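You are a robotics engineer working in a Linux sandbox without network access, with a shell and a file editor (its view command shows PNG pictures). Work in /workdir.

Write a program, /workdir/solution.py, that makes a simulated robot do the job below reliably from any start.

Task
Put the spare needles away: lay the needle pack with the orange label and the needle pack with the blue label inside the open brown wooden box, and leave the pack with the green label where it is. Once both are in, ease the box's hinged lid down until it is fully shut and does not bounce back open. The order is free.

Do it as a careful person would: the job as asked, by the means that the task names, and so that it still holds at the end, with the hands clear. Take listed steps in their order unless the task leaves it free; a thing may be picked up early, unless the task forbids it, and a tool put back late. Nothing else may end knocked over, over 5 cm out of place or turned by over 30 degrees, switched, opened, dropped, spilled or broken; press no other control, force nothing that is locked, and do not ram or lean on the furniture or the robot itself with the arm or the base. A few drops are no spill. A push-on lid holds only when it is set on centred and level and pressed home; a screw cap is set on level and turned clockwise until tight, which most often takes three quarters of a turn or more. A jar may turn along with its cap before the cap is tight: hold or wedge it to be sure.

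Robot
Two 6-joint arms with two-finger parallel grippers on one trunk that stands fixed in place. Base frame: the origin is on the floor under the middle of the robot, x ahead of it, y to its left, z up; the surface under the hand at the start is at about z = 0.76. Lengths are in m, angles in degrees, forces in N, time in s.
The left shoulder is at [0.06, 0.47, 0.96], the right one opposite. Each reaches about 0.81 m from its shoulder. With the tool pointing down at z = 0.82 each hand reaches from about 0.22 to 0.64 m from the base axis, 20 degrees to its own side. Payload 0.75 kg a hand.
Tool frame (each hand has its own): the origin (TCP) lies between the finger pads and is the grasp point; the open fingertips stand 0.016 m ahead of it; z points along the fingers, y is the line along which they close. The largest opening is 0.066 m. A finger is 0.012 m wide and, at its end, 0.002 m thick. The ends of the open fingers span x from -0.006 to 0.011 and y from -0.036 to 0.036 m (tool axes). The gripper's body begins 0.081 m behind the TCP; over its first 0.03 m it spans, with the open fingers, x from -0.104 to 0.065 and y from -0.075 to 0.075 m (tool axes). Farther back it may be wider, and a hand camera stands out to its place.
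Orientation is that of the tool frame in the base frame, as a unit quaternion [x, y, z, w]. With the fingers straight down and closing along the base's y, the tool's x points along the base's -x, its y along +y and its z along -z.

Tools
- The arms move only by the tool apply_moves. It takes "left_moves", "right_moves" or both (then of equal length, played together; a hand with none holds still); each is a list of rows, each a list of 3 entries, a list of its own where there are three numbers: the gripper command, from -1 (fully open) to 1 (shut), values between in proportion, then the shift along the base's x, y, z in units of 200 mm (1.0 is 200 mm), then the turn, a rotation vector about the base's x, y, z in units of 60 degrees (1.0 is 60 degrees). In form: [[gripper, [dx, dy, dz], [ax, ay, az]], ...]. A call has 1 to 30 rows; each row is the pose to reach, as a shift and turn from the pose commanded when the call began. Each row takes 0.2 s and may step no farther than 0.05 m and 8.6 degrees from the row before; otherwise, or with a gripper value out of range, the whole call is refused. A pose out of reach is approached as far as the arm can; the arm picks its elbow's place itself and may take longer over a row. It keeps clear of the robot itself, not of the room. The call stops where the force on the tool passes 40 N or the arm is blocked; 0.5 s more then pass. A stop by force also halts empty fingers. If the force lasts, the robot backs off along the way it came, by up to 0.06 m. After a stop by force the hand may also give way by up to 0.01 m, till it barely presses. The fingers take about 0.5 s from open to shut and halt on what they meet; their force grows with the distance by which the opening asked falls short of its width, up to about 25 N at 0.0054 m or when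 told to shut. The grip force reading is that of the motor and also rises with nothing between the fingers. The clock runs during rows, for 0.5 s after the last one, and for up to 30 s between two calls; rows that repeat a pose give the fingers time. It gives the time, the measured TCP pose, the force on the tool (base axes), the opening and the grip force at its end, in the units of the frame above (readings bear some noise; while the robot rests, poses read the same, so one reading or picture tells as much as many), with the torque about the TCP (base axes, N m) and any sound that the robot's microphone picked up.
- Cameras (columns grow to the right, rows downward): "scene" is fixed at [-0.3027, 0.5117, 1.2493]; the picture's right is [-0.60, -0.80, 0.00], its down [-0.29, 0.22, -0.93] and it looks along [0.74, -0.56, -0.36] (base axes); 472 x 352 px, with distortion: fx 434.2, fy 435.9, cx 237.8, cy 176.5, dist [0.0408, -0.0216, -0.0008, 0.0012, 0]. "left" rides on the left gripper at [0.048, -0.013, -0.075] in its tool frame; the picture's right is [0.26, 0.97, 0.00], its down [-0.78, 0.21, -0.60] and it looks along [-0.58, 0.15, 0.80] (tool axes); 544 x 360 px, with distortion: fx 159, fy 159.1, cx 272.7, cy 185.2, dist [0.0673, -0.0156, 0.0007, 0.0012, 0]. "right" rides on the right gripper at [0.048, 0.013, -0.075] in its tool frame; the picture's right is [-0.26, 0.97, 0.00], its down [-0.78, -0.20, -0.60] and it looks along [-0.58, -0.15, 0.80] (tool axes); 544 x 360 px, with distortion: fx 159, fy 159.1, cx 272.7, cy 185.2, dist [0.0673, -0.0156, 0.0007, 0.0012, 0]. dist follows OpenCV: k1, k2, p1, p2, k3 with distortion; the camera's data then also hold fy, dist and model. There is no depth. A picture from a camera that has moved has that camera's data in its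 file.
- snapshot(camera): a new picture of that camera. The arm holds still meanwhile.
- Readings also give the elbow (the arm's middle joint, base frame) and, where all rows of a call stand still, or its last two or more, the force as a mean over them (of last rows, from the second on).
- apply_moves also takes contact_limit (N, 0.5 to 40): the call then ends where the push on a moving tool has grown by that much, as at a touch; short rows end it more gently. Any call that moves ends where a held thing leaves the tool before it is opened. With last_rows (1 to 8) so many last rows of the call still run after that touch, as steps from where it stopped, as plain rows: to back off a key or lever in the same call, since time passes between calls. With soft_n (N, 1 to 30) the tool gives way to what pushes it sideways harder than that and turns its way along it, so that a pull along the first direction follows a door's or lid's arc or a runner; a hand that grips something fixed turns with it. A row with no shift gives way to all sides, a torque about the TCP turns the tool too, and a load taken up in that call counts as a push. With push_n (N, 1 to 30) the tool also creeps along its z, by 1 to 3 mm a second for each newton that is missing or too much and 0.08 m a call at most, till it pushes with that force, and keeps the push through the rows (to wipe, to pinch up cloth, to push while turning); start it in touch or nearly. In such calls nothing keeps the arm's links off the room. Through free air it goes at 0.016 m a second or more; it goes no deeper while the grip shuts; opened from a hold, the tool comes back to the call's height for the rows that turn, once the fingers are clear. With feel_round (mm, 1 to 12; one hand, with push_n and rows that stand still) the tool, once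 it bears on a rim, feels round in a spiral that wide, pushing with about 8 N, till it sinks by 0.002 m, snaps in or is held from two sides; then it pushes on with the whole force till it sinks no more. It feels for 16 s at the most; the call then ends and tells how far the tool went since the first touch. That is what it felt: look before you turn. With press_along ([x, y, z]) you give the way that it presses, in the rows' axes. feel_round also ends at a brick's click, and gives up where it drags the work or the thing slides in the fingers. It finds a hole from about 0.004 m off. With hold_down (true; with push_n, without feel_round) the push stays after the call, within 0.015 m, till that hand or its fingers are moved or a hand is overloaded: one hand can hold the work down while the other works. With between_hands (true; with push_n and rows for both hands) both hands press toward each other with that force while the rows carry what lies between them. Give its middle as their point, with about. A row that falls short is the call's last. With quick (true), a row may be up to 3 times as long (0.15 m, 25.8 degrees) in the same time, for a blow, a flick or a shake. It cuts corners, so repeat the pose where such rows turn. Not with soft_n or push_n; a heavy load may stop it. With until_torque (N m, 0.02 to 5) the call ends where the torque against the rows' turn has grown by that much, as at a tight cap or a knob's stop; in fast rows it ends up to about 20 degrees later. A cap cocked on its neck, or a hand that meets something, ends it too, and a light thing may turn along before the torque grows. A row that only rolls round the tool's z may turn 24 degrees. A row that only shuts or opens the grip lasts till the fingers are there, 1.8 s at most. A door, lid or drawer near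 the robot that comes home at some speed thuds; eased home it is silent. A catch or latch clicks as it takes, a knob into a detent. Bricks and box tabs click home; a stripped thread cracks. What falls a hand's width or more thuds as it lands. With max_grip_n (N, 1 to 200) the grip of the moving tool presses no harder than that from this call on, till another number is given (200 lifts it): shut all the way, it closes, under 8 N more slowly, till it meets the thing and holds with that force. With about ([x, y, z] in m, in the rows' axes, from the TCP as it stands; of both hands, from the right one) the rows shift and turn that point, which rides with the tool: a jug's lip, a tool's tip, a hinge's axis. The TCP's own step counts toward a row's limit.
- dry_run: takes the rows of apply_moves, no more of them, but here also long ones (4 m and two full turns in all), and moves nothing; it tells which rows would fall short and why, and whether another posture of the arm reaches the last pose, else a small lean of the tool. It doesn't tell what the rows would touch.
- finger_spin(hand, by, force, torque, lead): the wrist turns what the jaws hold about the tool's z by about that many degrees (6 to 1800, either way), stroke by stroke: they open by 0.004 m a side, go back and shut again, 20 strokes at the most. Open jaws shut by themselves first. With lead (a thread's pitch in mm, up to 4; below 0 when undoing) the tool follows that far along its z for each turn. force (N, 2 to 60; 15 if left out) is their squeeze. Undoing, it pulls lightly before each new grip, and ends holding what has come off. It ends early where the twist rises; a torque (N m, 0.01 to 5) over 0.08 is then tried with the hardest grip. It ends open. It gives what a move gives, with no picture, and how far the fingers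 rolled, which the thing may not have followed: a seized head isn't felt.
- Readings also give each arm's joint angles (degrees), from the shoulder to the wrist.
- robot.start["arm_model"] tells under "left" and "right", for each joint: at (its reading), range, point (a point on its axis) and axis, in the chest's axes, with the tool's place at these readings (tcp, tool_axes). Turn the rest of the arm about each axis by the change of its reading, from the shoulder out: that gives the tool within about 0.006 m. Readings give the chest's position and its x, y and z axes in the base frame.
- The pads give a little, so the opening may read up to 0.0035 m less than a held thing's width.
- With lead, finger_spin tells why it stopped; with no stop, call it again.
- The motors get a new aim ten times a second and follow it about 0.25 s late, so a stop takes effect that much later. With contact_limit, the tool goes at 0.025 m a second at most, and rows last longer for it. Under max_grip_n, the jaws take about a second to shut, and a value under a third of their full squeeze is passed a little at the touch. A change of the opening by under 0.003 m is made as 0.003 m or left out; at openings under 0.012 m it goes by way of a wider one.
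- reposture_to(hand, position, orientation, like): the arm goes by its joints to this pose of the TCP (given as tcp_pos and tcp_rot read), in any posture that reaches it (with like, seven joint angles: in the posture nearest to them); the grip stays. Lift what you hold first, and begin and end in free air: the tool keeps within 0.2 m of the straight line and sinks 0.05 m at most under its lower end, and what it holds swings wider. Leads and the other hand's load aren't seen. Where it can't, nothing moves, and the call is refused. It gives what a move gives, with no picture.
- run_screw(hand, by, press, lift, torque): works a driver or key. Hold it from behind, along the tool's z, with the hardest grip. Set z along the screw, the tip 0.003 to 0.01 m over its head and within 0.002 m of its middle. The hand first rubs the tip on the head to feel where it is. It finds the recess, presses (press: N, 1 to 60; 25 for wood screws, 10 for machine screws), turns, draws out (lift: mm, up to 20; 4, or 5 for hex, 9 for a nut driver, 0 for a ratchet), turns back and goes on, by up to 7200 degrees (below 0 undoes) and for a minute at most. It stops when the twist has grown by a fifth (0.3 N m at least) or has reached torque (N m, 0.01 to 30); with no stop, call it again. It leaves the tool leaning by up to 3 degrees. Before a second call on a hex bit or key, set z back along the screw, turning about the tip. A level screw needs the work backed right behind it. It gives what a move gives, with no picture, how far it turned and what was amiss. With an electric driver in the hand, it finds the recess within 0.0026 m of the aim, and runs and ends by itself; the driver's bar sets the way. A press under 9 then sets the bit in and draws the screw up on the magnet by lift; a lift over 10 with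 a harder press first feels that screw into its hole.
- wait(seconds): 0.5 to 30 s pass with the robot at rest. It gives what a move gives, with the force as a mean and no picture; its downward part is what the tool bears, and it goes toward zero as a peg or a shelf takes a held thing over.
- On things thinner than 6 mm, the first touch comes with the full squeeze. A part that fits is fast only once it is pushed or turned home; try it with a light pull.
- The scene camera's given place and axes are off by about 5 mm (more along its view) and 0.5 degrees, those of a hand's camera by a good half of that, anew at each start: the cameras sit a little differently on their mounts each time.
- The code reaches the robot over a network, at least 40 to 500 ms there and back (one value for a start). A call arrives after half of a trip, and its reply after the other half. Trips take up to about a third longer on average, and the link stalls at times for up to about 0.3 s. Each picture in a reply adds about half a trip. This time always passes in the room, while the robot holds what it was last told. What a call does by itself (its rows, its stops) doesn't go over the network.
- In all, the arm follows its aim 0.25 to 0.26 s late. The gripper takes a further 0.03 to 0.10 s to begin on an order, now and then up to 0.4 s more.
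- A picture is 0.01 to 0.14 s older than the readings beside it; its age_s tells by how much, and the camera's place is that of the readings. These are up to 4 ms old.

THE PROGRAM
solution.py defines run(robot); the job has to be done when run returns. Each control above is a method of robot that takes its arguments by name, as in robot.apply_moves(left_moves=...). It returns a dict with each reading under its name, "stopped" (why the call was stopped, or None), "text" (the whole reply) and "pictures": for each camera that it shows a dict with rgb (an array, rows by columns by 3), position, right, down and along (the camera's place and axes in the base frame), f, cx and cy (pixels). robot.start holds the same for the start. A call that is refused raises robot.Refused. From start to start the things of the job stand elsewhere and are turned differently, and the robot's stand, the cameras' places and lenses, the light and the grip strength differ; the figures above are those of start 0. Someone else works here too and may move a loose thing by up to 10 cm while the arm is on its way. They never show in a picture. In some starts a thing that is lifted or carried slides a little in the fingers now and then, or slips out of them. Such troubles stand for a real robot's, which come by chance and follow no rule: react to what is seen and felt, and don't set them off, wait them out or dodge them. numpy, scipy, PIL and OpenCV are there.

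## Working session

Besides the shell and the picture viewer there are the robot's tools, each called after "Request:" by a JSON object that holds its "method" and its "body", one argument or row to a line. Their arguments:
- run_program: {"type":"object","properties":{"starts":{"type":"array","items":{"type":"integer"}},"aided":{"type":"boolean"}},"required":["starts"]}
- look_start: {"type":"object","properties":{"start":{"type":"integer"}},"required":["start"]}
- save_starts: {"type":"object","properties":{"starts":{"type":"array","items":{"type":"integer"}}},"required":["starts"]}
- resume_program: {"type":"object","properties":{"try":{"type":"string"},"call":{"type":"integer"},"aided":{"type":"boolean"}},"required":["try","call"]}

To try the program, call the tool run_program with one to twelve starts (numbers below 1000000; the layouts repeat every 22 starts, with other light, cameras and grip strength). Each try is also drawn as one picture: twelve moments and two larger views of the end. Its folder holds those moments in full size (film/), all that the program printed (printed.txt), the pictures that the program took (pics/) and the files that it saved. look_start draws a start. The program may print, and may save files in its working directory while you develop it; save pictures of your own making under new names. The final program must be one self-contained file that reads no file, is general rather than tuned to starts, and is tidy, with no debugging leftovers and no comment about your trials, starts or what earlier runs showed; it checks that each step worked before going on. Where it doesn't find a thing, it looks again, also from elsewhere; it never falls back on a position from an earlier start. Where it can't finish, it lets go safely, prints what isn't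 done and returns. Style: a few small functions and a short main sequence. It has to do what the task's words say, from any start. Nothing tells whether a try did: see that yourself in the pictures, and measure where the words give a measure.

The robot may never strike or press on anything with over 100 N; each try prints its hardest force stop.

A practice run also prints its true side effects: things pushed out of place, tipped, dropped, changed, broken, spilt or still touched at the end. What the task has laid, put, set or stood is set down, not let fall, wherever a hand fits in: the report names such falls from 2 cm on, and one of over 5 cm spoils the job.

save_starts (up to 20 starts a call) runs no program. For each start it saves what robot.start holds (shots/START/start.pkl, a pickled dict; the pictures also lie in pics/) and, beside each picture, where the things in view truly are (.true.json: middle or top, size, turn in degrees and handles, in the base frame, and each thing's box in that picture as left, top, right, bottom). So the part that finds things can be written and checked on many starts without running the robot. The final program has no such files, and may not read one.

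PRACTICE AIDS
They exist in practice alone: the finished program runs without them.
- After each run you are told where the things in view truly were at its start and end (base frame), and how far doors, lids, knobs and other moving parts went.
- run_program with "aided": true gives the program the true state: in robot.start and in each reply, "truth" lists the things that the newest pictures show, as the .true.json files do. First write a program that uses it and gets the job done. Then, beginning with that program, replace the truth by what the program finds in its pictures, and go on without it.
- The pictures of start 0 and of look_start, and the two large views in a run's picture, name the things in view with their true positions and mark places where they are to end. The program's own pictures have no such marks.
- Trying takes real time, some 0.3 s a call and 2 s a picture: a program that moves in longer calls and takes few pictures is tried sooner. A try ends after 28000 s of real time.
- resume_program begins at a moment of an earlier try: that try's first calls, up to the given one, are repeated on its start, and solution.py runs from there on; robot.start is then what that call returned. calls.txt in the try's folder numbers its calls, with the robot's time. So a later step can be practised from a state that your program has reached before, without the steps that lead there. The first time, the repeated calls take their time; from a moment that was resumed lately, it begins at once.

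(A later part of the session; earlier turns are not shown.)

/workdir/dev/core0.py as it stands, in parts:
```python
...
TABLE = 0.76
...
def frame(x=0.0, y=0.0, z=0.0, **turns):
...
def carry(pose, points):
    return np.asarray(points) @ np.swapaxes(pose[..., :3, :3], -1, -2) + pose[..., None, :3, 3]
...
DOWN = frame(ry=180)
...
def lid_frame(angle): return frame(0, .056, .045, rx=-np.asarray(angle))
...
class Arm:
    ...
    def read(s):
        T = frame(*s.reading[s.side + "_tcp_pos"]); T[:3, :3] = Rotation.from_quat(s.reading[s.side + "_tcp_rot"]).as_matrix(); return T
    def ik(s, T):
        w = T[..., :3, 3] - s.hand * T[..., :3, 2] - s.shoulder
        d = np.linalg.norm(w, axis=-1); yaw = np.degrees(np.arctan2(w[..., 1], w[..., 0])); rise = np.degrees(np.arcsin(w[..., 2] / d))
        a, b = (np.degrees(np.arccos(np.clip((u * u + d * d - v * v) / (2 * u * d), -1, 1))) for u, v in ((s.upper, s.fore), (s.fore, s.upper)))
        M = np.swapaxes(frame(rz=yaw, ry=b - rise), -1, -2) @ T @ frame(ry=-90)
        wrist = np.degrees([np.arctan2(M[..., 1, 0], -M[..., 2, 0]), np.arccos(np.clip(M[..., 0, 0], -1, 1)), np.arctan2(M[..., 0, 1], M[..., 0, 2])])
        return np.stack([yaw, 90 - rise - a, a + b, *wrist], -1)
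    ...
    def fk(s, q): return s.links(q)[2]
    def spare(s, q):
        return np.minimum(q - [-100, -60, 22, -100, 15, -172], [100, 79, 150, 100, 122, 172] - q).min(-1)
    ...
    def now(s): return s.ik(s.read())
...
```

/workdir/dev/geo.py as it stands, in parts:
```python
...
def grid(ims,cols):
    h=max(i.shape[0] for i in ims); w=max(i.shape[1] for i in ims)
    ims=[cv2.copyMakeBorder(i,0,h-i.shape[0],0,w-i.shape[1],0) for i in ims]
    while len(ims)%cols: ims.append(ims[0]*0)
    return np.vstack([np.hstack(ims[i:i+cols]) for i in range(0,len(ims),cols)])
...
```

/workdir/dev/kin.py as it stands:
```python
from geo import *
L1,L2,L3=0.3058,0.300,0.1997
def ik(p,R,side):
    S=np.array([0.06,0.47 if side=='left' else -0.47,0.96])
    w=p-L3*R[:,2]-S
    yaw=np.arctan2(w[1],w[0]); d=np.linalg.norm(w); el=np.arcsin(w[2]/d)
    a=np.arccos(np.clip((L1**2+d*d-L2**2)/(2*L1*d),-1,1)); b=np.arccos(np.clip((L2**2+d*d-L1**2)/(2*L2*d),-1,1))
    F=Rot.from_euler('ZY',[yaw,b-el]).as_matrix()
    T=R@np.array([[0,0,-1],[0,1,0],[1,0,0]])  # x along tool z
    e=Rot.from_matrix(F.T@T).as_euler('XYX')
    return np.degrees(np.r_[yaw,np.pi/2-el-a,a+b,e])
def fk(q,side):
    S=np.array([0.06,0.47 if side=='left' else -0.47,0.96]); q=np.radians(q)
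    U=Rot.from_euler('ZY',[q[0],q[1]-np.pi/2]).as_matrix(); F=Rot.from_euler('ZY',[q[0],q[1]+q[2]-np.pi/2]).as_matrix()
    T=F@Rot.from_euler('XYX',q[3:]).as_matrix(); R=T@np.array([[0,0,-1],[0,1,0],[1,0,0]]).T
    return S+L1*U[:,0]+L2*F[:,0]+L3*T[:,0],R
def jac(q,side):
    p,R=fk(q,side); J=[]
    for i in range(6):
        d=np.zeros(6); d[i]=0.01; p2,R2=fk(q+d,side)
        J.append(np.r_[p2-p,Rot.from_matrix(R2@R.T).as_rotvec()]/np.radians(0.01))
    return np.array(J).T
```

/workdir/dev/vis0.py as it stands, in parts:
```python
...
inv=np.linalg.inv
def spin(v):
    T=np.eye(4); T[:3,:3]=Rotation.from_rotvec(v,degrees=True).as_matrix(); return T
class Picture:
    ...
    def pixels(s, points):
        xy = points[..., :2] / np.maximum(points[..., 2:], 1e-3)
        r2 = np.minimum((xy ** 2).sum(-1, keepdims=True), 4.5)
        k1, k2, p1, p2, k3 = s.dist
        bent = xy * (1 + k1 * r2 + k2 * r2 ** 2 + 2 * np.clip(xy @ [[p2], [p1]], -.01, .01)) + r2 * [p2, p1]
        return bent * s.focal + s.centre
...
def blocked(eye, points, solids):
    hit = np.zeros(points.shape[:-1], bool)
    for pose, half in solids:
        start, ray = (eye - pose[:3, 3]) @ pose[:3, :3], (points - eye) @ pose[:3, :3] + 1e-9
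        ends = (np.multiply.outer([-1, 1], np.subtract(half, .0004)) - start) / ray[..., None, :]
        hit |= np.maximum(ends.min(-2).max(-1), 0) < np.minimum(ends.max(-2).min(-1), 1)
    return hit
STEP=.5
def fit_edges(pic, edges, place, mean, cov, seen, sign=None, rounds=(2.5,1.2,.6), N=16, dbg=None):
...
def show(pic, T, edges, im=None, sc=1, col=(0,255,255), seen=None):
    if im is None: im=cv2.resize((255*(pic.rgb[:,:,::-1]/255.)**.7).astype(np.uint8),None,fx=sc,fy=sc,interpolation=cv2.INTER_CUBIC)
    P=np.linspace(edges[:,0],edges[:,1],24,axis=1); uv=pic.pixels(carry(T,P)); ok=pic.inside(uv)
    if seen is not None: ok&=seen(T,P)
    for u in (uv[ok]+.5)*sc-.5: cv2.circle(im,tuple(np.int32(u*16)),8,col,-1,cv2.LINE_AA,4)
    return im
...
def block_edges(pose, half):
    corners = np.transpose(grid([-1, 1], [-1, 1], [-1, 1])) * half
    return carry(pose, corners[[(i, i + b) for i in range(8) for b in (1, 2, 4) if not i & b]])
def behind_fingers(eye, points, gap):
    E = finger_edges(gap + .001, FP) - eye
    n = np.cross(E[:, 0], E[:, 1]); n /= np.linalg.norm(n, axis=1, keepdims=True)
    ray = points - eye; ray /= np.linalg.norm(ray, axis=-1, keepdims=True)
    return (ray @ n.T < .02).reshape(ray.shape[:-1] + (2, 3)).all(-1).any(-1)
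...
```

View /workdir/dev/a.png

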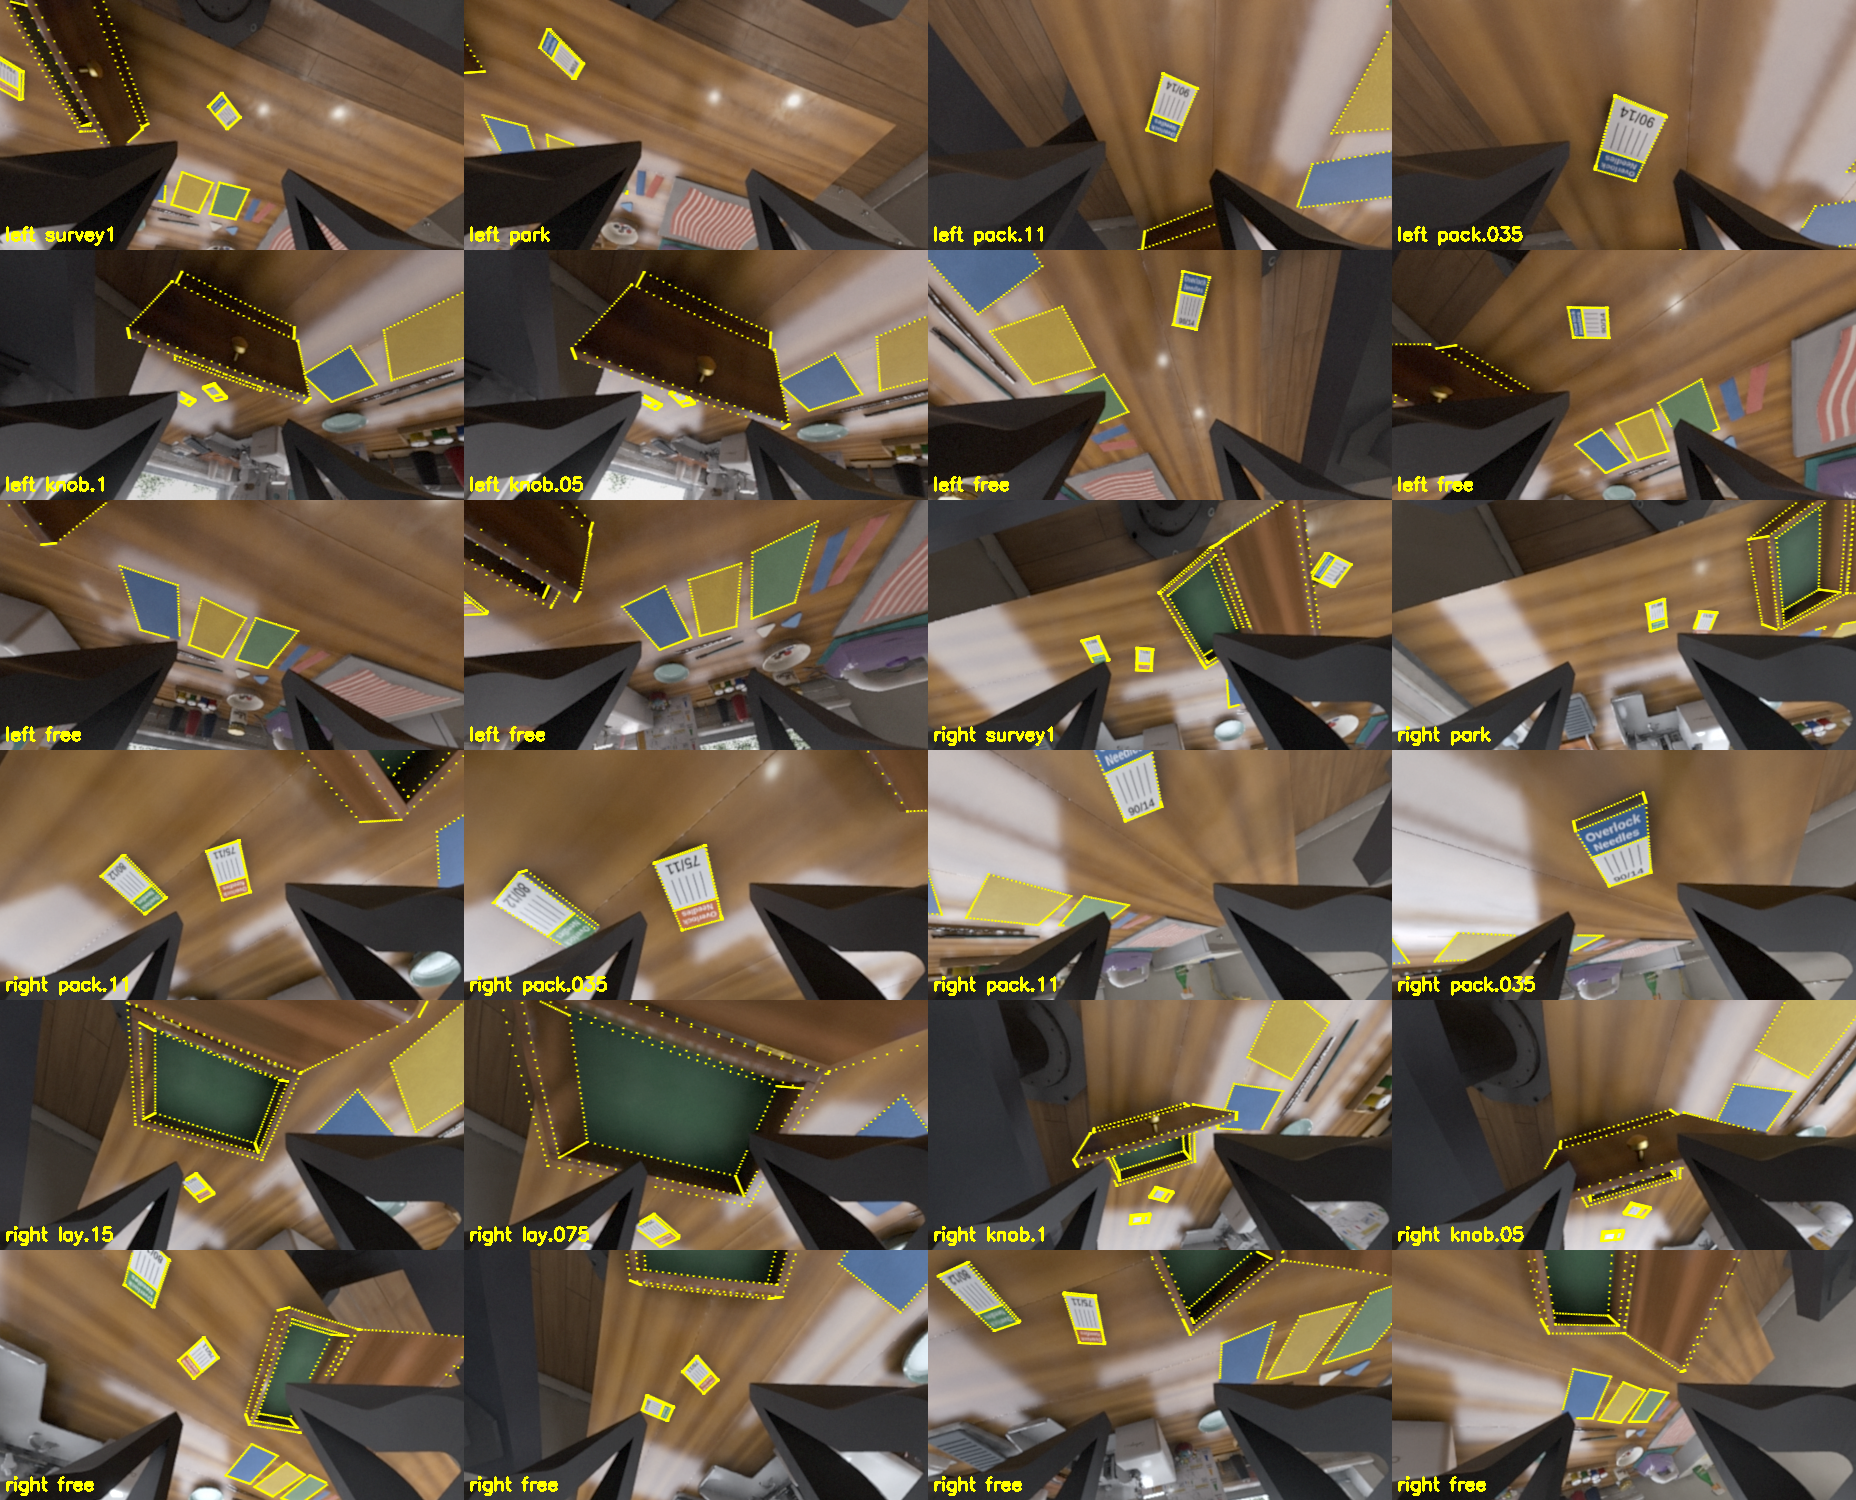

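```bash
cd /workdir && for s in 0 12 18; do python3 dev/v4.py 007_start$s | grep mount; done; cat > dev/v5.py <<'EOF'
import sys
from vis0 import *
from scipy.optimize import least_squares
np.set_printoptions(suppress=True,linewidth=170,precision=1)
class Fake: pass
rb=Fake(); rb.start=pickle.load(open('shots/0/start.pkl','rb'))
for s in (0,4,12,18):
  F=pickle.load(open(f'runs/007_start{s}/fit.pkl','rb'))
  for side in('left','right'):
    A=Arm(rb,side); Fs=[f for f in F if f[0]==side]
    def pred(v,T):
        q=A.ik(T); T0=A.fk(q); T1=A.fk(q+v[:6])
        return np.r_[T1[:3,3]-T0[:3,3]+v[6:9]/1000,Rotation.from_matrix(T1[:3,:3]@T0[:3,:3].T).as_rotvec(degrees=True)+v[9:12]]
    for name,pr in(('const',[1e-3]*6+[10]*3+[5]*3),('joints',[3]*6+[1e-3]*6),('both',[3]*6+[10]*3+[3]*3)):
        def res(v): return np.r_[np.concatenate([np.linalg.solve(np.linalg.cholesky(f[5]+np.diag([.001]*3+[.3]*3)**2),pred(v,f[2])-f[4]) for f in Fs]),v/pr]
        r=least_squares(res,np.zeros(12),loss='soft_l1'); e=np.array([f[4]-pred(r.x,f[2]) for f in Fs])*[1000,1000,1000,1,1,1]
        print(s,side[0],f'{name:6s}',f'{r.cost:4.0f}',r.x,'mad',np.median(np.abs(e),0)*1.48)
EOF
python3 dev/v5.py
```

```text
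left mount [ 0.5  0.4  0.6  0.1 -0.2 -0.2] sd [0.8 0.8 2. ]
right mount [-2.2  4.5 -0.3  0.2  0.4  0.6] sd [0.9 1.3 3.1]
left mount [-0.7  2.2  5.3  0.2 -0.1 -0.5] sd [0.7 0.8 2.1]
right mount [-1.7  0.5 -4.9  0.   0.3  0.4] sd [0.4 0.3 0.3]
left mount [-0.   0.  -2.   0.2 -0.3 -0.3] sd [1.2 1.3 3.7]
right mount [-0.1 -1.7  1.5  0.2  0.2  0.3] sd [0.3 0.5 0.6]
0 l const   110 [ 0.   0.   0.  -0.   0.   0.   0.4  3.9 -0.9  0.8  1.6 -1.1] mad [3.  5.6 3.8 0.7 0.6 0.5]
0 l joints   86 [ 0.6  0.4 -0.7 -0.9  1.8  2.1  0.   0.   0.   0.   0.  -0. ] mad [1.4 4.9 1.9 1.2 1.  0.5]
0 l both     75 [ 0.5  0.7 -0.6 -1.6  1.7 -1.2  2.2  1.8  3.6  0.6 -0.6 -3.3] mad [1.2 3.6 1.  1.4 0.6 0.3]
0 r const   103 [ 0.  -0.  -0.  -0.   0.   0.  -1.8  4.9 -0.8 -2.2 -3.3  0.7] mad [3.9 1.6 1.8 1.9 1.  1. ]
0 r joints   91 [ 1.9  0.3 -0.4 -4.5 -0.5  1.9 -0.   0.  -0.  -0.  -0.  -0. ] mad [2.  2.8 2.  1.  1.3 0.3]
0 r both     77 [ 1.3 -1.8  1.7 -4.9 -0.7  0.5  1.2 11.8 -5.3  0.1  0.5 -1. ] mad [1.7 3.6 2.4 0.9 1.  0.4]
4 l const    41 [-0.  -0.  -0.  -0.  -0.  -0.  -0.9 -0.3  1.2 -2.   0.4  3.8] mad [1.2 1.9 0.8 0.5 0.6 0.3]
4 l joints   14 [ 0.4 -0.9  1.2 -1.4 -1.4 -3.1 -0.   0.   0.   0.  -0.   0. ] mad [1.2 1.1 0.8 0.3 0.3 0.1]
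4 l both     11 [ 0.5 -0.4  0.8 -1.6 -1.8 -2.6 -1.9  2.3  2.2  0.2  0.1  0.5] mad [0.7 1.2 0.6 0.1 0.3 0.2]
4 r const   200 [-0.  -0.   0.   0.   0.  -0.  -3.8  1.1  2.   3.6  1.4  0.7] mad [3.4 3.3 3.  1.5 1.9 1.5]
4 r joints   76 [-1.2 -1.2  1.3  4.5 -1.3 -2.7 -0.  -0.  -0.  -0.  -0.  -0. ] mad [2.7 2.5 2.5 0.4 0.9 0.4]
4 r both     62 [-1.4 -0.4 -0.1  4.9 -1.3 -3.7 -4.8 -4.6 -1.3 -0.6  0.2 -0.7] mad [2.7 2.2 2.  0.5 0.8 0.2]
12 l const    70 [ 0.   0.   0.  -0.   0.   0.   2.5  4.6  0.5  1.5  1.4 -1.4] mad [2.1 1.  2.4 1.3 0.6 0.4]
12 l joints   44 [ 0.7  0.9 -1.6 -0.2  2.5  2.2  0.  -0.   0.   0.   0.   0. ] mad [1.2 2.4 1.4 0.7 0.2 0.3]
12 l both     31 [-0.1 -0.1 -0.1  0.1  1.9  2.5  7.1  1.  -0.1  0.1  0.5  1.1] mad [1.1 1.4 1.1 0.7 0.3 0.1]
12 r const   106 [-0.   0.   0.  -0.   0.   0.   1.4 -3.7  1.6 -1.8  0.6 -3.6] mad [1.9 1.4 3.7 1.2 0.6 0.5]
12 r joints   76 [ 0.1  0.7 -1.4 -1.3  2.4  4.   0.   0.   0.  -0.   0.  -0. ] mad [2.1 2.1 3.2 0.3 0.8 0.1]
12 r both     50 [ 1.5 -0.6  1.9 -1.   1.1  3.6 15.9 -2.6  6.2  0.  -0.3 -1.7] mad [1.8 1.3 2.1 0.4 0.5 0.2]
18 l const    91 [ 0.   0.   0.   0.   0.   0.   2.5  6.2  0.6  2.   2.4 -1. ] mad [2.2 2.9 2.9 0.8 0.9 0.4]
18 l joints   78 [ 0.7  1.4 -2.4 -0.   4.   1.6  0.  -0.   0.   0.   0.  -0. ] mad [1.8 2.  2.1 0.6 0.5 0.3]
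18 l both     54 [ 0.  -0.5 -0.3  1.   2.9  1.9  6.  -2.1 -4.4 -0.1  1.5  1.1] mad [0.7 1.  2.2 0.6 0.5 0.2]
18 r const    53 [-0.   0.   0.   0.   0.  -0.   2.2 -5.3 -0.5 -0.6  2.7  0.3] mad [3.1 1.3 2.6 0.8 0.5 0.5]
18 r joints   30 [-1.1  1.  -1.6  1.2  3.  -1.5  0.   0.   0.  -0.   0.   0. ] mad [2.2 1.4 2.3 0.6 0.4 0.2]
18 r both     24 [-0.6  0.6 -0.6  0.7  2.2 -1.4  4.2 -0.3  2.6  0.3  0.6 -0.6] mad [1.2 1.6 1.9 0.4 0.3 0.3]
```

```bash
cd /workdir && cat > dev/v6.py <<'EOF'
import sys
from vis0 import *
import geo
from scipy.optimize import least_squares
np.set_printoptions(suppress=True,linewidth=170,precision=1)
def bedges(p):
    L=lid_frame(100)
    return np.vstack([block_edges(frame(z=p[0]/2),(p[1],p[2],p[0]/2)),block_edges(frame(z=(p[0]+p[3])/2),(p[4],p[5],(p[0]-p[3])/2)),block_edges(L@frame(0,-(p[6]+p[7])/2,(p[8]+p[9])/2),(p[10],(p[7]-p[6])/2,(p[9]-p[8])/2))])
p0=np.array([45,90,55,6,80,45,0,120,0,8,90])/1000; p=p0.copy()
items=[]
for s in (0,4,12,18):
    D=pickle.load(open(f'runs/007_start{s}/log.pkl','rb')); F=pickle.load(open(f'runs/007_start{s}/fit.pkl','rb'))
    Ls=[L for side in('left','right') for L in D['log'] if L['side']==side]
    t=[t for t in D['truth'] if t['name']=='needle box' and 'centre' in t][0]; B=frame(*t['centre'][:2],TABLE,rz=t['yaw'])
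    for L,(side,tag,T,q6,x,P,q,M) in zip(Ls,F):
        if tag[:3] in('lay','kno','sur'): items.append((s,tag,Picture(L['pic']),inv(frame(*(T[:3,3]+x[:3]))@spin(x[3:])@frame(*-T[:3,3])@T@M)@B,M))
for it in range(3):
    obs=[]
    sol=[(frame(sg*(p[1]+p[4])/2,0,p[0]/2),((p[1]-p[4])/2,p[2],p[0]/2)) for sg in(-1,1)]+[(frame(0,sg*(p[2]+p[5])/2,p[0]/2),(p[1],(p[2]-p[5])/2,p[0]/2)) for sg in(-1,1)]+[(lid_frame(100)@frame(0,-(p[6]+p[7])/2,(p[8]+p[9])/2),(p[10],(p[7]-p[6])/2,(p[9]-p[8])/2)),(frame(z=p[3]/2),(p[1],p[2],p[3]/2))]
    for s,tag,pic,C,M in items:
        place=lambda x:C@frame(*x[:3])@spin(x[3:])
        seen=lambda C,P:~blocked(inv(C)[:3,3],P,sol)&~behind_fingers(M[:3,3],carry(M@C,P),.066)&(carry(C,P)[...,2]>.02)
        d={}; x,P,q,n=fit_edges(pic,bedges(p),place,np.zeros(6),np.diag([.003]*3+[1]*3)**2,seen,dbg=d)
        c=np.rint(d['off']/STEP).astype(int)+80; idx=c[:,None]+np.arange(-6,7); rr=np.take_along_axis(d['r'],idx.clip(0,160),1)**6
        t=((idx-80)*STEP*rr).sum(1)/(rr.sum(1)+1e-9); obs.append((d['uv']+t[:,None]*d['normal'],d['normal'],d['keep'],np.sqrt(d['w'])*rr.max(1)**(1/6),x,q,seen))
    def res(v):
        E=bedges(v[:11]); P=np.linspace(E[:,0],E[:,1],18,axis=1)[:,1:-1]; out=[]
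        for k,((s,tag,pic,C,M),(uv,nr,keep,w,*_)) in enumerate(zip(items,obs)):
            x=v[11+6*k:17+6*k]; out.append(np.r_[((pic.pixels(carry(C@frame(*x[:3])@spin(x[3:]),P))[keep]-uv)*nr).sum(1)*w,x/([.003]*3+[1]*3),(v[1:3]-p0[1:3])*3000])
        return out
    v=np.r_[p,np.concatenate([o[4] for o in obs])]
    import scipy.sparse as sp
    L=[len(a) for a in res(v)]; S=sp.hstack([np.ones((sum(L),11)),sp.block_diag([np.ones((l,6)) for l in L])])
    r=least_squares(lambda v:np.concatenate(res(v)),v,jac_sparsity=S,loss='soft_l1',f_scale=.5,x_scale='jac',max_nfev=20); p=r.x[:11]; print(p*1000,np.sqrt(np.mean(r.fun**2)),np.mean([o[5] for o in obs]))
ims=[]
for k in [k for k,i in enumerate(items) if i[1] in('lay.15','knob.05')][:6]:
    s,tag,pic,C,M=items[k]; x=obs[k][4]; ims.append(show(pic,C@frame(*x[:3])@spin(x[3:]),bedges(p),sc=2,seen=obs[k][6])[:420,220:880])
cv2.imwrite('dev/a.png',geo.grid(ims,3))
EOF
python3 dev/v6.py
```

```text
[ 43.5  89.9  55.2   5.4  81.4  45.9  -1.3 118.8   0.4   7.9  90.4] 0.9592814143884427 0.6229245211824959
[ 42.1  89.9  55.5   4.1  82.5  47.   -1.9 118.    0.7   8.1  90.7] 0.9601239647485004 0.644218783000395
[ 41.4  89.9  55.6   3.4  83.2  47.7  -2.4 117.1   0.9   8.1  90.9] 0.9735825850485372 0.6691567009117051
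```

View /workdir/dev/a.png

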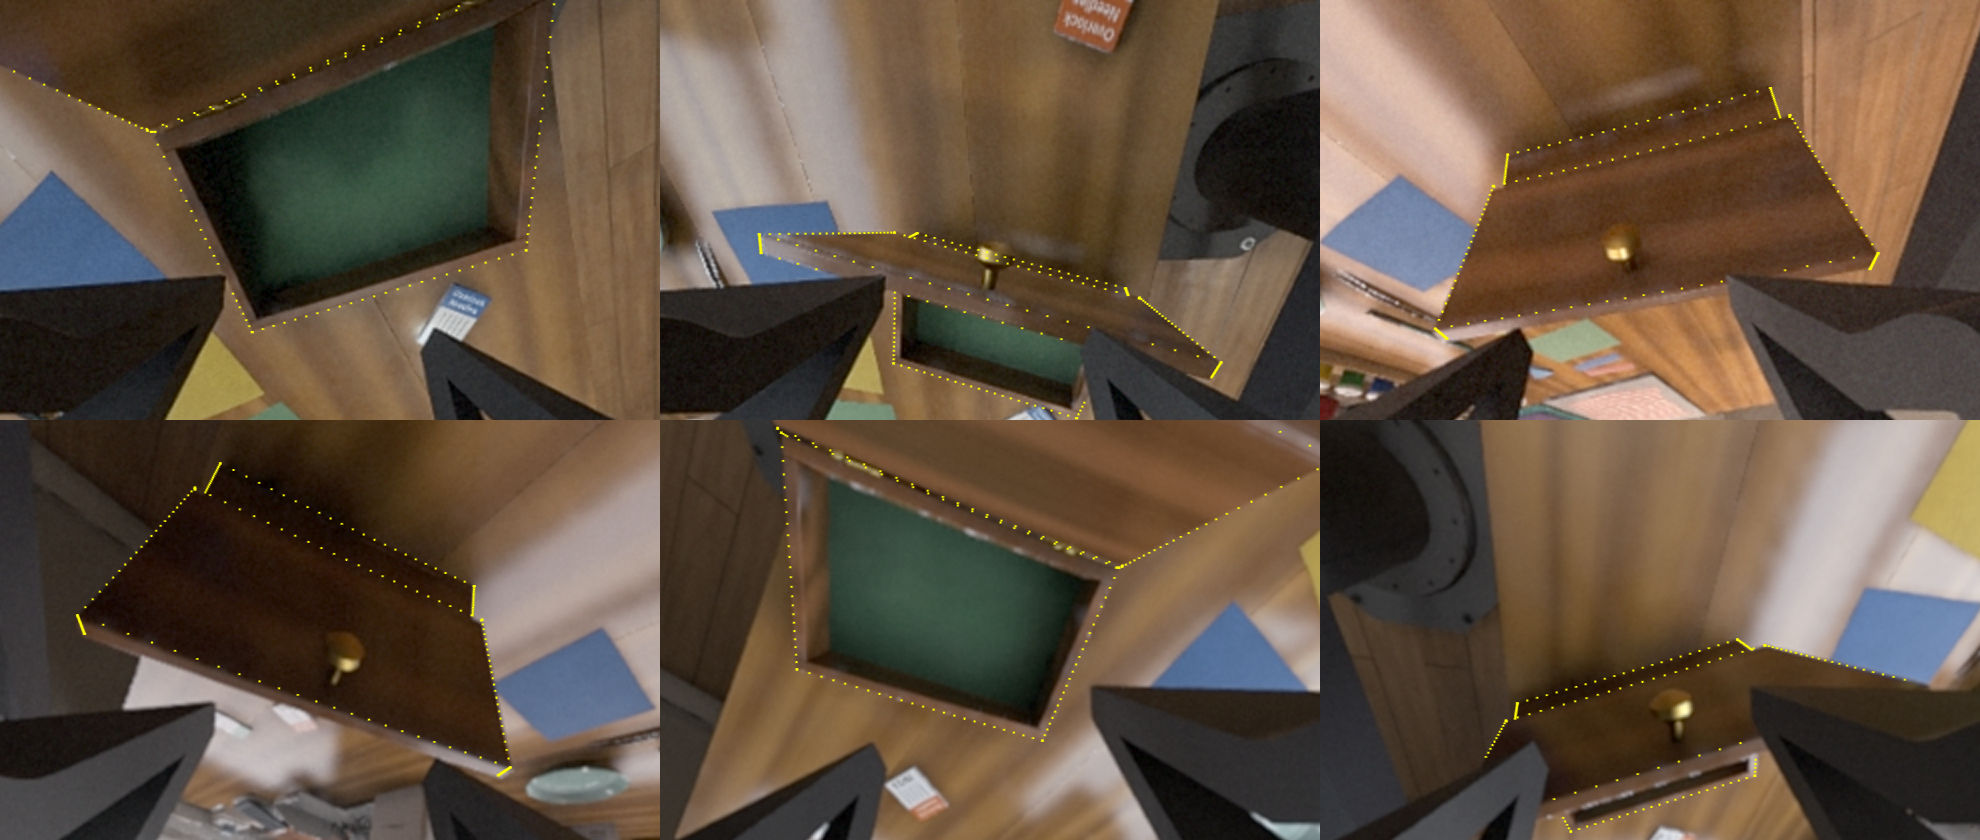

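```bash
cd /workdir && sed -i 's/\[45,90,55,6,80,45,0,120,0,8,90\]/[45,90,55,6,84,49,0,119,0,8,90]/; s/for it in range(3)/for it in range(5)/; s/^ims=\[\]/p=pl\nims=[]/; s/^    obs=\[\]/    obs=[]; pl=p.copy()/' dev/v6.py && python3 dev/v6.py
```

```text
[ 42.6  89.9  55.1   4.6  83.5  48.3  -2.4 117.2   0.6   8.   90.5] 1.0759737075838365 0.6811562476039391
[ 41.7  89.9  55.1   3.8  83.4  48.2  -2.7 116.9   1.    8.1  90.8] 1.042253789795583 0.6999500351924681
[ 41.5  89.9  55.1   3.6  83.4  48.1  -2.  117.2   1.1   8.2  90.9] 0.9971184126738288 0.7018541092453611
[ 41.6  90.   55.1   3.7  83.5  48.1  -1.5 117.3   1.3   8.4  90.9] 1.0102486312589718 0.7015566911315252
[ 41.6  90.   55.1   3.7  83.4  48.1  -1.2 117.2   1.4   8.4  91. ] 1.0180886377471932 0.7075787460321866
```

View /workdir/dev/a.png

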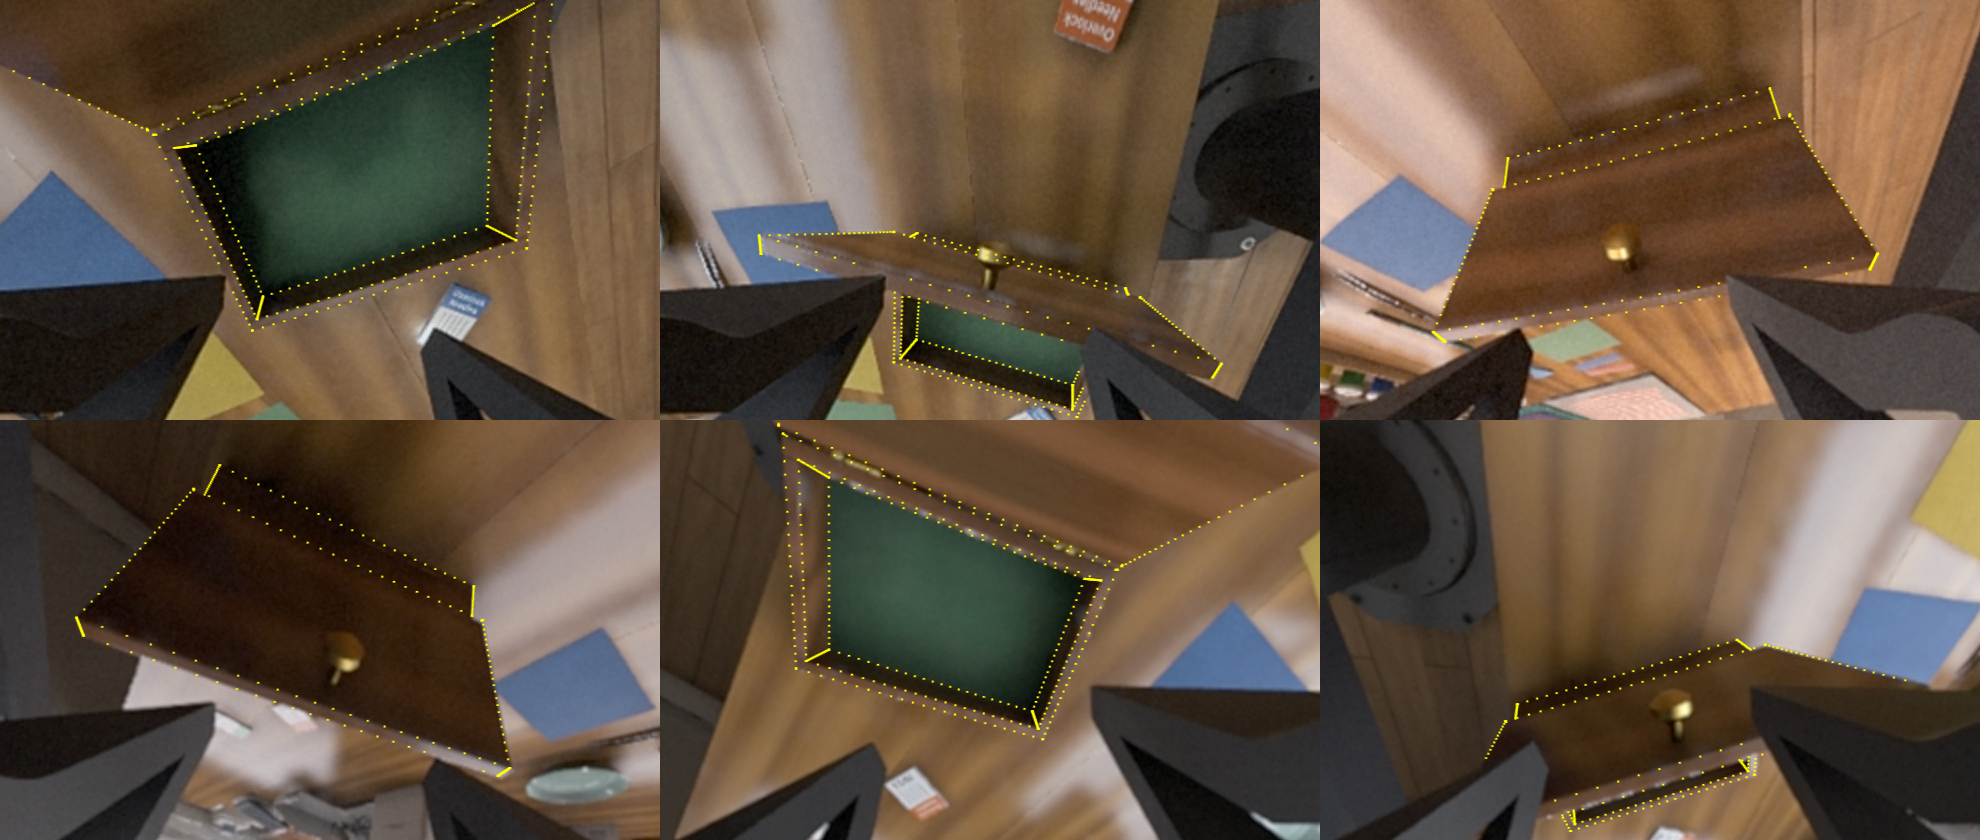

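```bash
cd /workdir && cat >> dev/v6.py <<'EOF'
k=[k for k,i in enumerate(items) if i[1] in('lay.15','knob.05')][3]
s,tag,pic,C,M=items[k]; E=bedges(p)[24:]; P=E.mean(1); print(inv(C)[:3,3]*1000)
print(np.c_[P*1000,pic.pixels(carry(C,P)),np.array([blocked(inv(C)[:3,3],P,[q]) for q in sol]).T,behind_fingers(M[:3,3],carry(M@C,P),.066)])
EOF
sed -i 's/for it in range(5)/for it in range(1)/' dev/v6.py; python3 dev/v6.py
```

```text
[ 42.6  89.9  55.1   4.6  83.5  48.3  -2.4 117.2   0.6   8.   90.5] 1.0759737075838365 0.6811562476039391
[-15.  192.  242.9]
[[-90.   80.6 161.5 150.2 102.3   0.    0.    0.    0.    0.    0.    0. ]
 [-90.   66.3 103.6 185.7  69.1   0.    0.    0.    0.    1.    0.    0. ]
 [  0.   76.7 162.2 269.1 147.9   0.    0.    0.    0.    0.    0.    0. ]
 [-90.   74.2 102.2 184.2  59.1   0.    0.    0.    0.    0.    0.    0. ]
 [  0.   84.5 160.8 271.9 141.4   0.    0.    0.    0.    0.    0.    0. ]
 [-90.   59.9  44.3 207.4  38.9   0.    0.    0.    0.    1.    0.    0. ]
 [  0.   56.   45.  283.1  78.1   0.    0.    0.    0.    1.    0.    0. ]
 [  0.   63.9  43.6 285.6  70.9   0.    0.    0.    0.    0.    0.    0. ]
 [ 90.   80.6 161.5 361.2 175.    0.    0.    0.    0.    0.    0.    0. ]
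 [ 90.   66.3 103.6 350.7 135.2   0.    0.    0.    0.    1.    0.    0. ]
 [ 90.   74.2 102.2 356.  129.8   0.    0.    0.    0.    0.    0.    0. ]
 [ 90.   59.9  44.3 348.  102.1   0.    0.    0.    0.    1.    0.    0. ]]
```

```bash
cd /workdir && ls runs/007_start4 && head -c 1500 runs/007_start4/calls.txt; cat dev/fr.py; ls runs/006_start3
```

```text
calls.txt
film
film.png
fit.pkl
log.pkl
pics
printed.txt
solution.py
1 1.9 s apply_moves
2 2.2 s snapshot
3 3.8 s apply_moves
4 4.1 s snapshot
5 7.2 s apply_moves
6 7.4 s snapshot
7 10.5 s apply_moves
8 10.8 s snapshot
9 17.5 s apply_moves
10 17.8 s snapshot
11 19.6 s apply_moves
12 19.9 s snapshot
13 21.6 s apply_moves
14 26.4 s apply_moves
15 26.8 s snapshot
16 28.3 s apply_moves
17 28.6 s snapshot
18 30.1 s apply_moves
19 36.4 s apply_moves
20 36.7 s snapshot
21 42.0 s apply_moves
22 42.3 s snapshot
23 46.2 s apply_moves
24 46.5 s snapshot
25 49.5 s apply_moves
26 49.8 s snapshot
27 54.2 s apply_moves
28 57.9 s apply_moves
29 58.3 s snapshot
30 60.0 s apply_moves
31 60.3 s snapshot
32 62.1 s apply_moves
33 67.8 s apply_moves
34 68.1 s snapshot
35 69.8 s apply_moves
36 70.1 s snapshot
37 71.9 s apply_moves
38 77.9 s apply_moves
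39 78.1 s snapshot
40 80.0 s apply_moves
41 80.3 s snapshot
42 82.2 s apply_moves
43 85.0 s apply_moves
44 85.4 s snapshot
45 87.2 s apply_moves
46 87.5 s snapshot
47 89.2 s apply_moves
48 95.3 s apply_moves
49 95.6 s snapshot
50 101.0 s apply_moves
51 101.3 s snapshot
52 105.2 s apply_moves
53 105.4 s snapshot
54 109.3 s apply_moves
55 109.6 s snapshot
56 114.2 s apply_moves
from kin import *
np.set_printoptions(precision=2,suppress=True,linewidth=220,sign=' ',floatmode='fixed')
for run,side in (('006_start0','right'),('006_start29','left')):
    D=pickle.load(open(f'runs/{run}/fr.pkl','rb'))[side]
    prev=None
    for i,(p,R,r) in enumerate(D[:58 if side=='right' else 18]):
        pm=np.array(r[side+'_tcp_pos']); Rm=Rot.from_quat(r[side+'_tcp_rot']).as_matrix()
        qc=ik(p,R,side); qm=ik(pm,Rm,side)
        if i in(0,3): print(side,qm,r[side+'_joint angles'])
        tau=jac(qm,side).T@np.r_[r[side+'_wrist_force'],r[side+'_ft_torque']]
        if prev is not None: print(i,'dq',np.round(qm-prev,1),'e',qc-qm,'tau',tau[:5])
        prev=qm
calls.txt
film
film.png
fr.pkl
pics
printed.txt
solution.py
```

```bash
cd /workdir && cat > dev/track.py <<'EOF'
def run(robot):
    rng = np.random.default_rng(1); out = {}
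    for side, sg in (("left", 1), ("right", -1)):
        A = Arm(robot, side); cmd = A.read(); log = [("start", A.ik(cmd), A.now(), 0, 0)]
        def move(goal, tag, hold=1):
            nonlocal cmd
            q = A.ik(cmd); Ts = A.fk(np.linspace(q, goal, 9))
            n = int(np.ceil(max(np.linalg.norm(np.diff(Ts[:, :3, 3], axis=0), axis=1).sum() / .03, np.degrees(Rotation.from_matrix(Ts[1:, :3, :3] @ Ts[:-1, :3, :3].swapaxes(1, 2)).magnitude().sum()) / 6, .1)))
            aims = A.fk(np.linspace(q, goal, n + 1)[1:]); aims = list(aims) + [aims[-1]] * hold
            A.reading = robot.apply_moves(**{side + "_moves": [[-1, list((a - cmd)[:3, 3] / .2), list(Rotation.from_matrix(a[:3, :3] @ cmd[:3, :3].T).as_rotvec(degrees=True) / 60)] for a in aims]})
            cmd = aims[-1]; log.append((tag, goal, A.now(), A.reading["time_s"], A.reading["stopped"]))
        move(A.ik(frame(.33, sg * .42, 1.05) @ DOWN), "big")
        if side == "left":
            B = Arm(robot, "right")
        for k in range(12):
            while True:
                T = frame(rng.uniform(.28, .5), sg * rng.uniform(.08, .4), rng.uniform(.99, 1.03), rz=rng.uniform(-50, 50), ry=rng.uniform(-30, 10), rx=rng.uniform(-15, 15)) @ DOWN
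                if A.spare(A.ik(T)) > 8 and (k > 11 or side == "right" or T[1, 3] > .15): break
            move(A.ik(T), "big")
            A.reading = robot.wait(seconds=1); log.append(("wait", log[-1][1], A.now(), A.reading["time_s"], 0))
            move(A.ik(frame(z=-.03) @ T), "down")
            move(A.ik(frame(*rng.normal(0, .003, 2), -.04) @ T), "small")
            move(A.ik(T), "up")
        move(A.ik(frame(.33, sg * .42, 1.05) @ DOWN), "big"); out[side] = log
    pickle.dump(out, open("track.pkl", "wb"))
EOF
cat dev/core0.py dev/track.py > solution.py
```

```text
(no output)
```

Request:
{"method": "run_program", "body": {
  "starts": [4],
  "aided": true
}}

```text
start 4: the program ran to its end; ended at 214 s after 124 calls; force stops 0; side effects: none; picture: runs/008_start4/film.png
truly, at the start (base frame, m): needle pack middle [0.435, -0.225, 0.763], turned -109.0 degrees; needle box top [0.37, -0.072, 0.766], turned 22.0 degrees; needle pack middle [0.355, 0.162, 0.763], turned 149.0 degrees; needle box lid middle [0.344, -0.007, 0.864], turned to 100.0 degrees (shut 0.0, open 100.0); needle box middle [0.37, -0.072, 0.782], turned 22.0 degrees; woven swatch middle [0.59, 0.019, 0.761], its own corners [[0.524, 0.059, 0.761], [0.53, -0.026, 0.761], [0.655, -0.02, 0.761], [0.649, 0.064, 0.761]], 100% lying open; woven swatch middle [0.595, 0.134, 0.761], its own corners [[0.536, 0.183, 0.761], [0.529, 0.099, 0.761], [0.653, 0.085, 0.761], [0.66, 0.169, 0.761]], 100% lying open; needle pack middle [0.385, -0.326, 0.763], turned -90.0 degrees; jersey swatch middle [0.59, 0.244, 0.76], its own corners [[0.525, 0.285, 0.76], [0.529, 0.2, 0.76], [0.654, 0.203, 0.76], [0.65, 0.288, 0.76]], 100% lying open; tweezer leg middle [0.682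, 0.088, 0.764], turned to -0.0 degrees (shut 0.0, open 5.0); tweezers middle [0.688, 0.08, 0.764], turned -90.0 degrees; fabric offcut middle [0.595, 0.322, 0.761], its own corners [[0.547, 0.332, 0.761], [0.551, 0.308, 0.761], [0.643, 0.313, 0.761], [0.638, 0.338, 0.761]], 100% lying open; lint brush middle [0.721, 0.118, 0.765], turned -85.0 degrees
truly, at the end (base frame, m): needle pack middle [0.435, -0.225, 0.763], turned -109.0 degrees; needle box top [0.37, -0.072, 0.766], turned 22.0 degrees; needle pack middle [0.355, 0.162, 0.763], turned 149.0 degrees; needle box lid middle [0.344, -0.007, 0.864], turned to 100.0 degrees (shut 0.0, open 100.0); needle pack middle [0.385, -0.326, 0.763], turned -90.0 degrees; fabric offcut middle [0.594, 0.361, 0.761], its own corners [[0.55, 0.383, 0.761], [0.548, 0.358, 0.761], [0.638, 0.34, 0.761], [0.64, 0.365, 0.761]], 100% lying open; pedal middle [0.592, -0.6, 0.797], turned to -0.0 degrees (shut 0.0, open 12.0); fabric offcut middle [0.595, 0.322, 0.761], its own corners [[0.547, 0.332, 0.761], [0.551, 0.308, 0.761], [0.643, 0.313, 0.761], [0.638, 0.338, 0.761]], 100% lying open; yellow tension dial middle [0.74, -0.425, 1.026], turned to -0.0 degrees (shut -60.0, open 60.0); green tension dial middle [0.74, -0.399, 1.026], turned to -0.0 degrees (shut -60.0, open 60.0); blue tension dial middle [0.74, -0.451, 1.026], turned to -0.0 degrees (shut -60.0, open 60.0); red tension dial middle [0.74, -0.372, 1.026], turned to -0.0 degrees (shut -60.0, open 60.0); foot control middle [0.592, -0.6, 0.769], turned -90.0 degrees; front cover middle [0.667, -0.43, 0.786], turned to 90.0 degrees (shut 0.0, open 90.0); jersey swatch middle [0.59, 0.244, 0.76], its own corners [[0.525, 0.285, 0.76], [0.529, 0.2, 0.76], [0.654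, 0.203, 0.76], [0.65, 0.288, 0.76]], 100% lying open; needle box middle [0.37, -0.072, 0.782], turned 22.0 degrees
truly, parts that move: needle box lid turns from 0 (shut) to 100 (open) degrees: 100 at the start, 100 to 100 on the way, 100 at the end; tweezer leg turns from 0 (shut) to 5 (open) degrees: -0 at the start, -0 to -0 on the way, -0 at the end; pedal turns from 0 (shut) to 12 (open) degrees: -0 at the start, -0 to -0 on the way, -0 at the end; yellow tension dial turns from -60 (shut) to 60 (open) degrees: -0 at the start, -0 to -0 on the way, -0 at the end; green tension dial turns from -60 (shut) to 60 (open) degrees: -0 at the start, -0 to -0 on the way, -0 at the end; blue tension dial turns from -60 (shut) to 60 (open) degrees: -0 at the start, -0 to -0 on the way, -0 at the end; red tension dial turns from -60 (shut) to 60 (open) degrees: -0 at the start, -0 to -0 on the way, -0 at the end; front cover turns from 0 (shut) to 90 (open) degrees: 90 at the start, 90 to 90 on the way, 90 at the end
```

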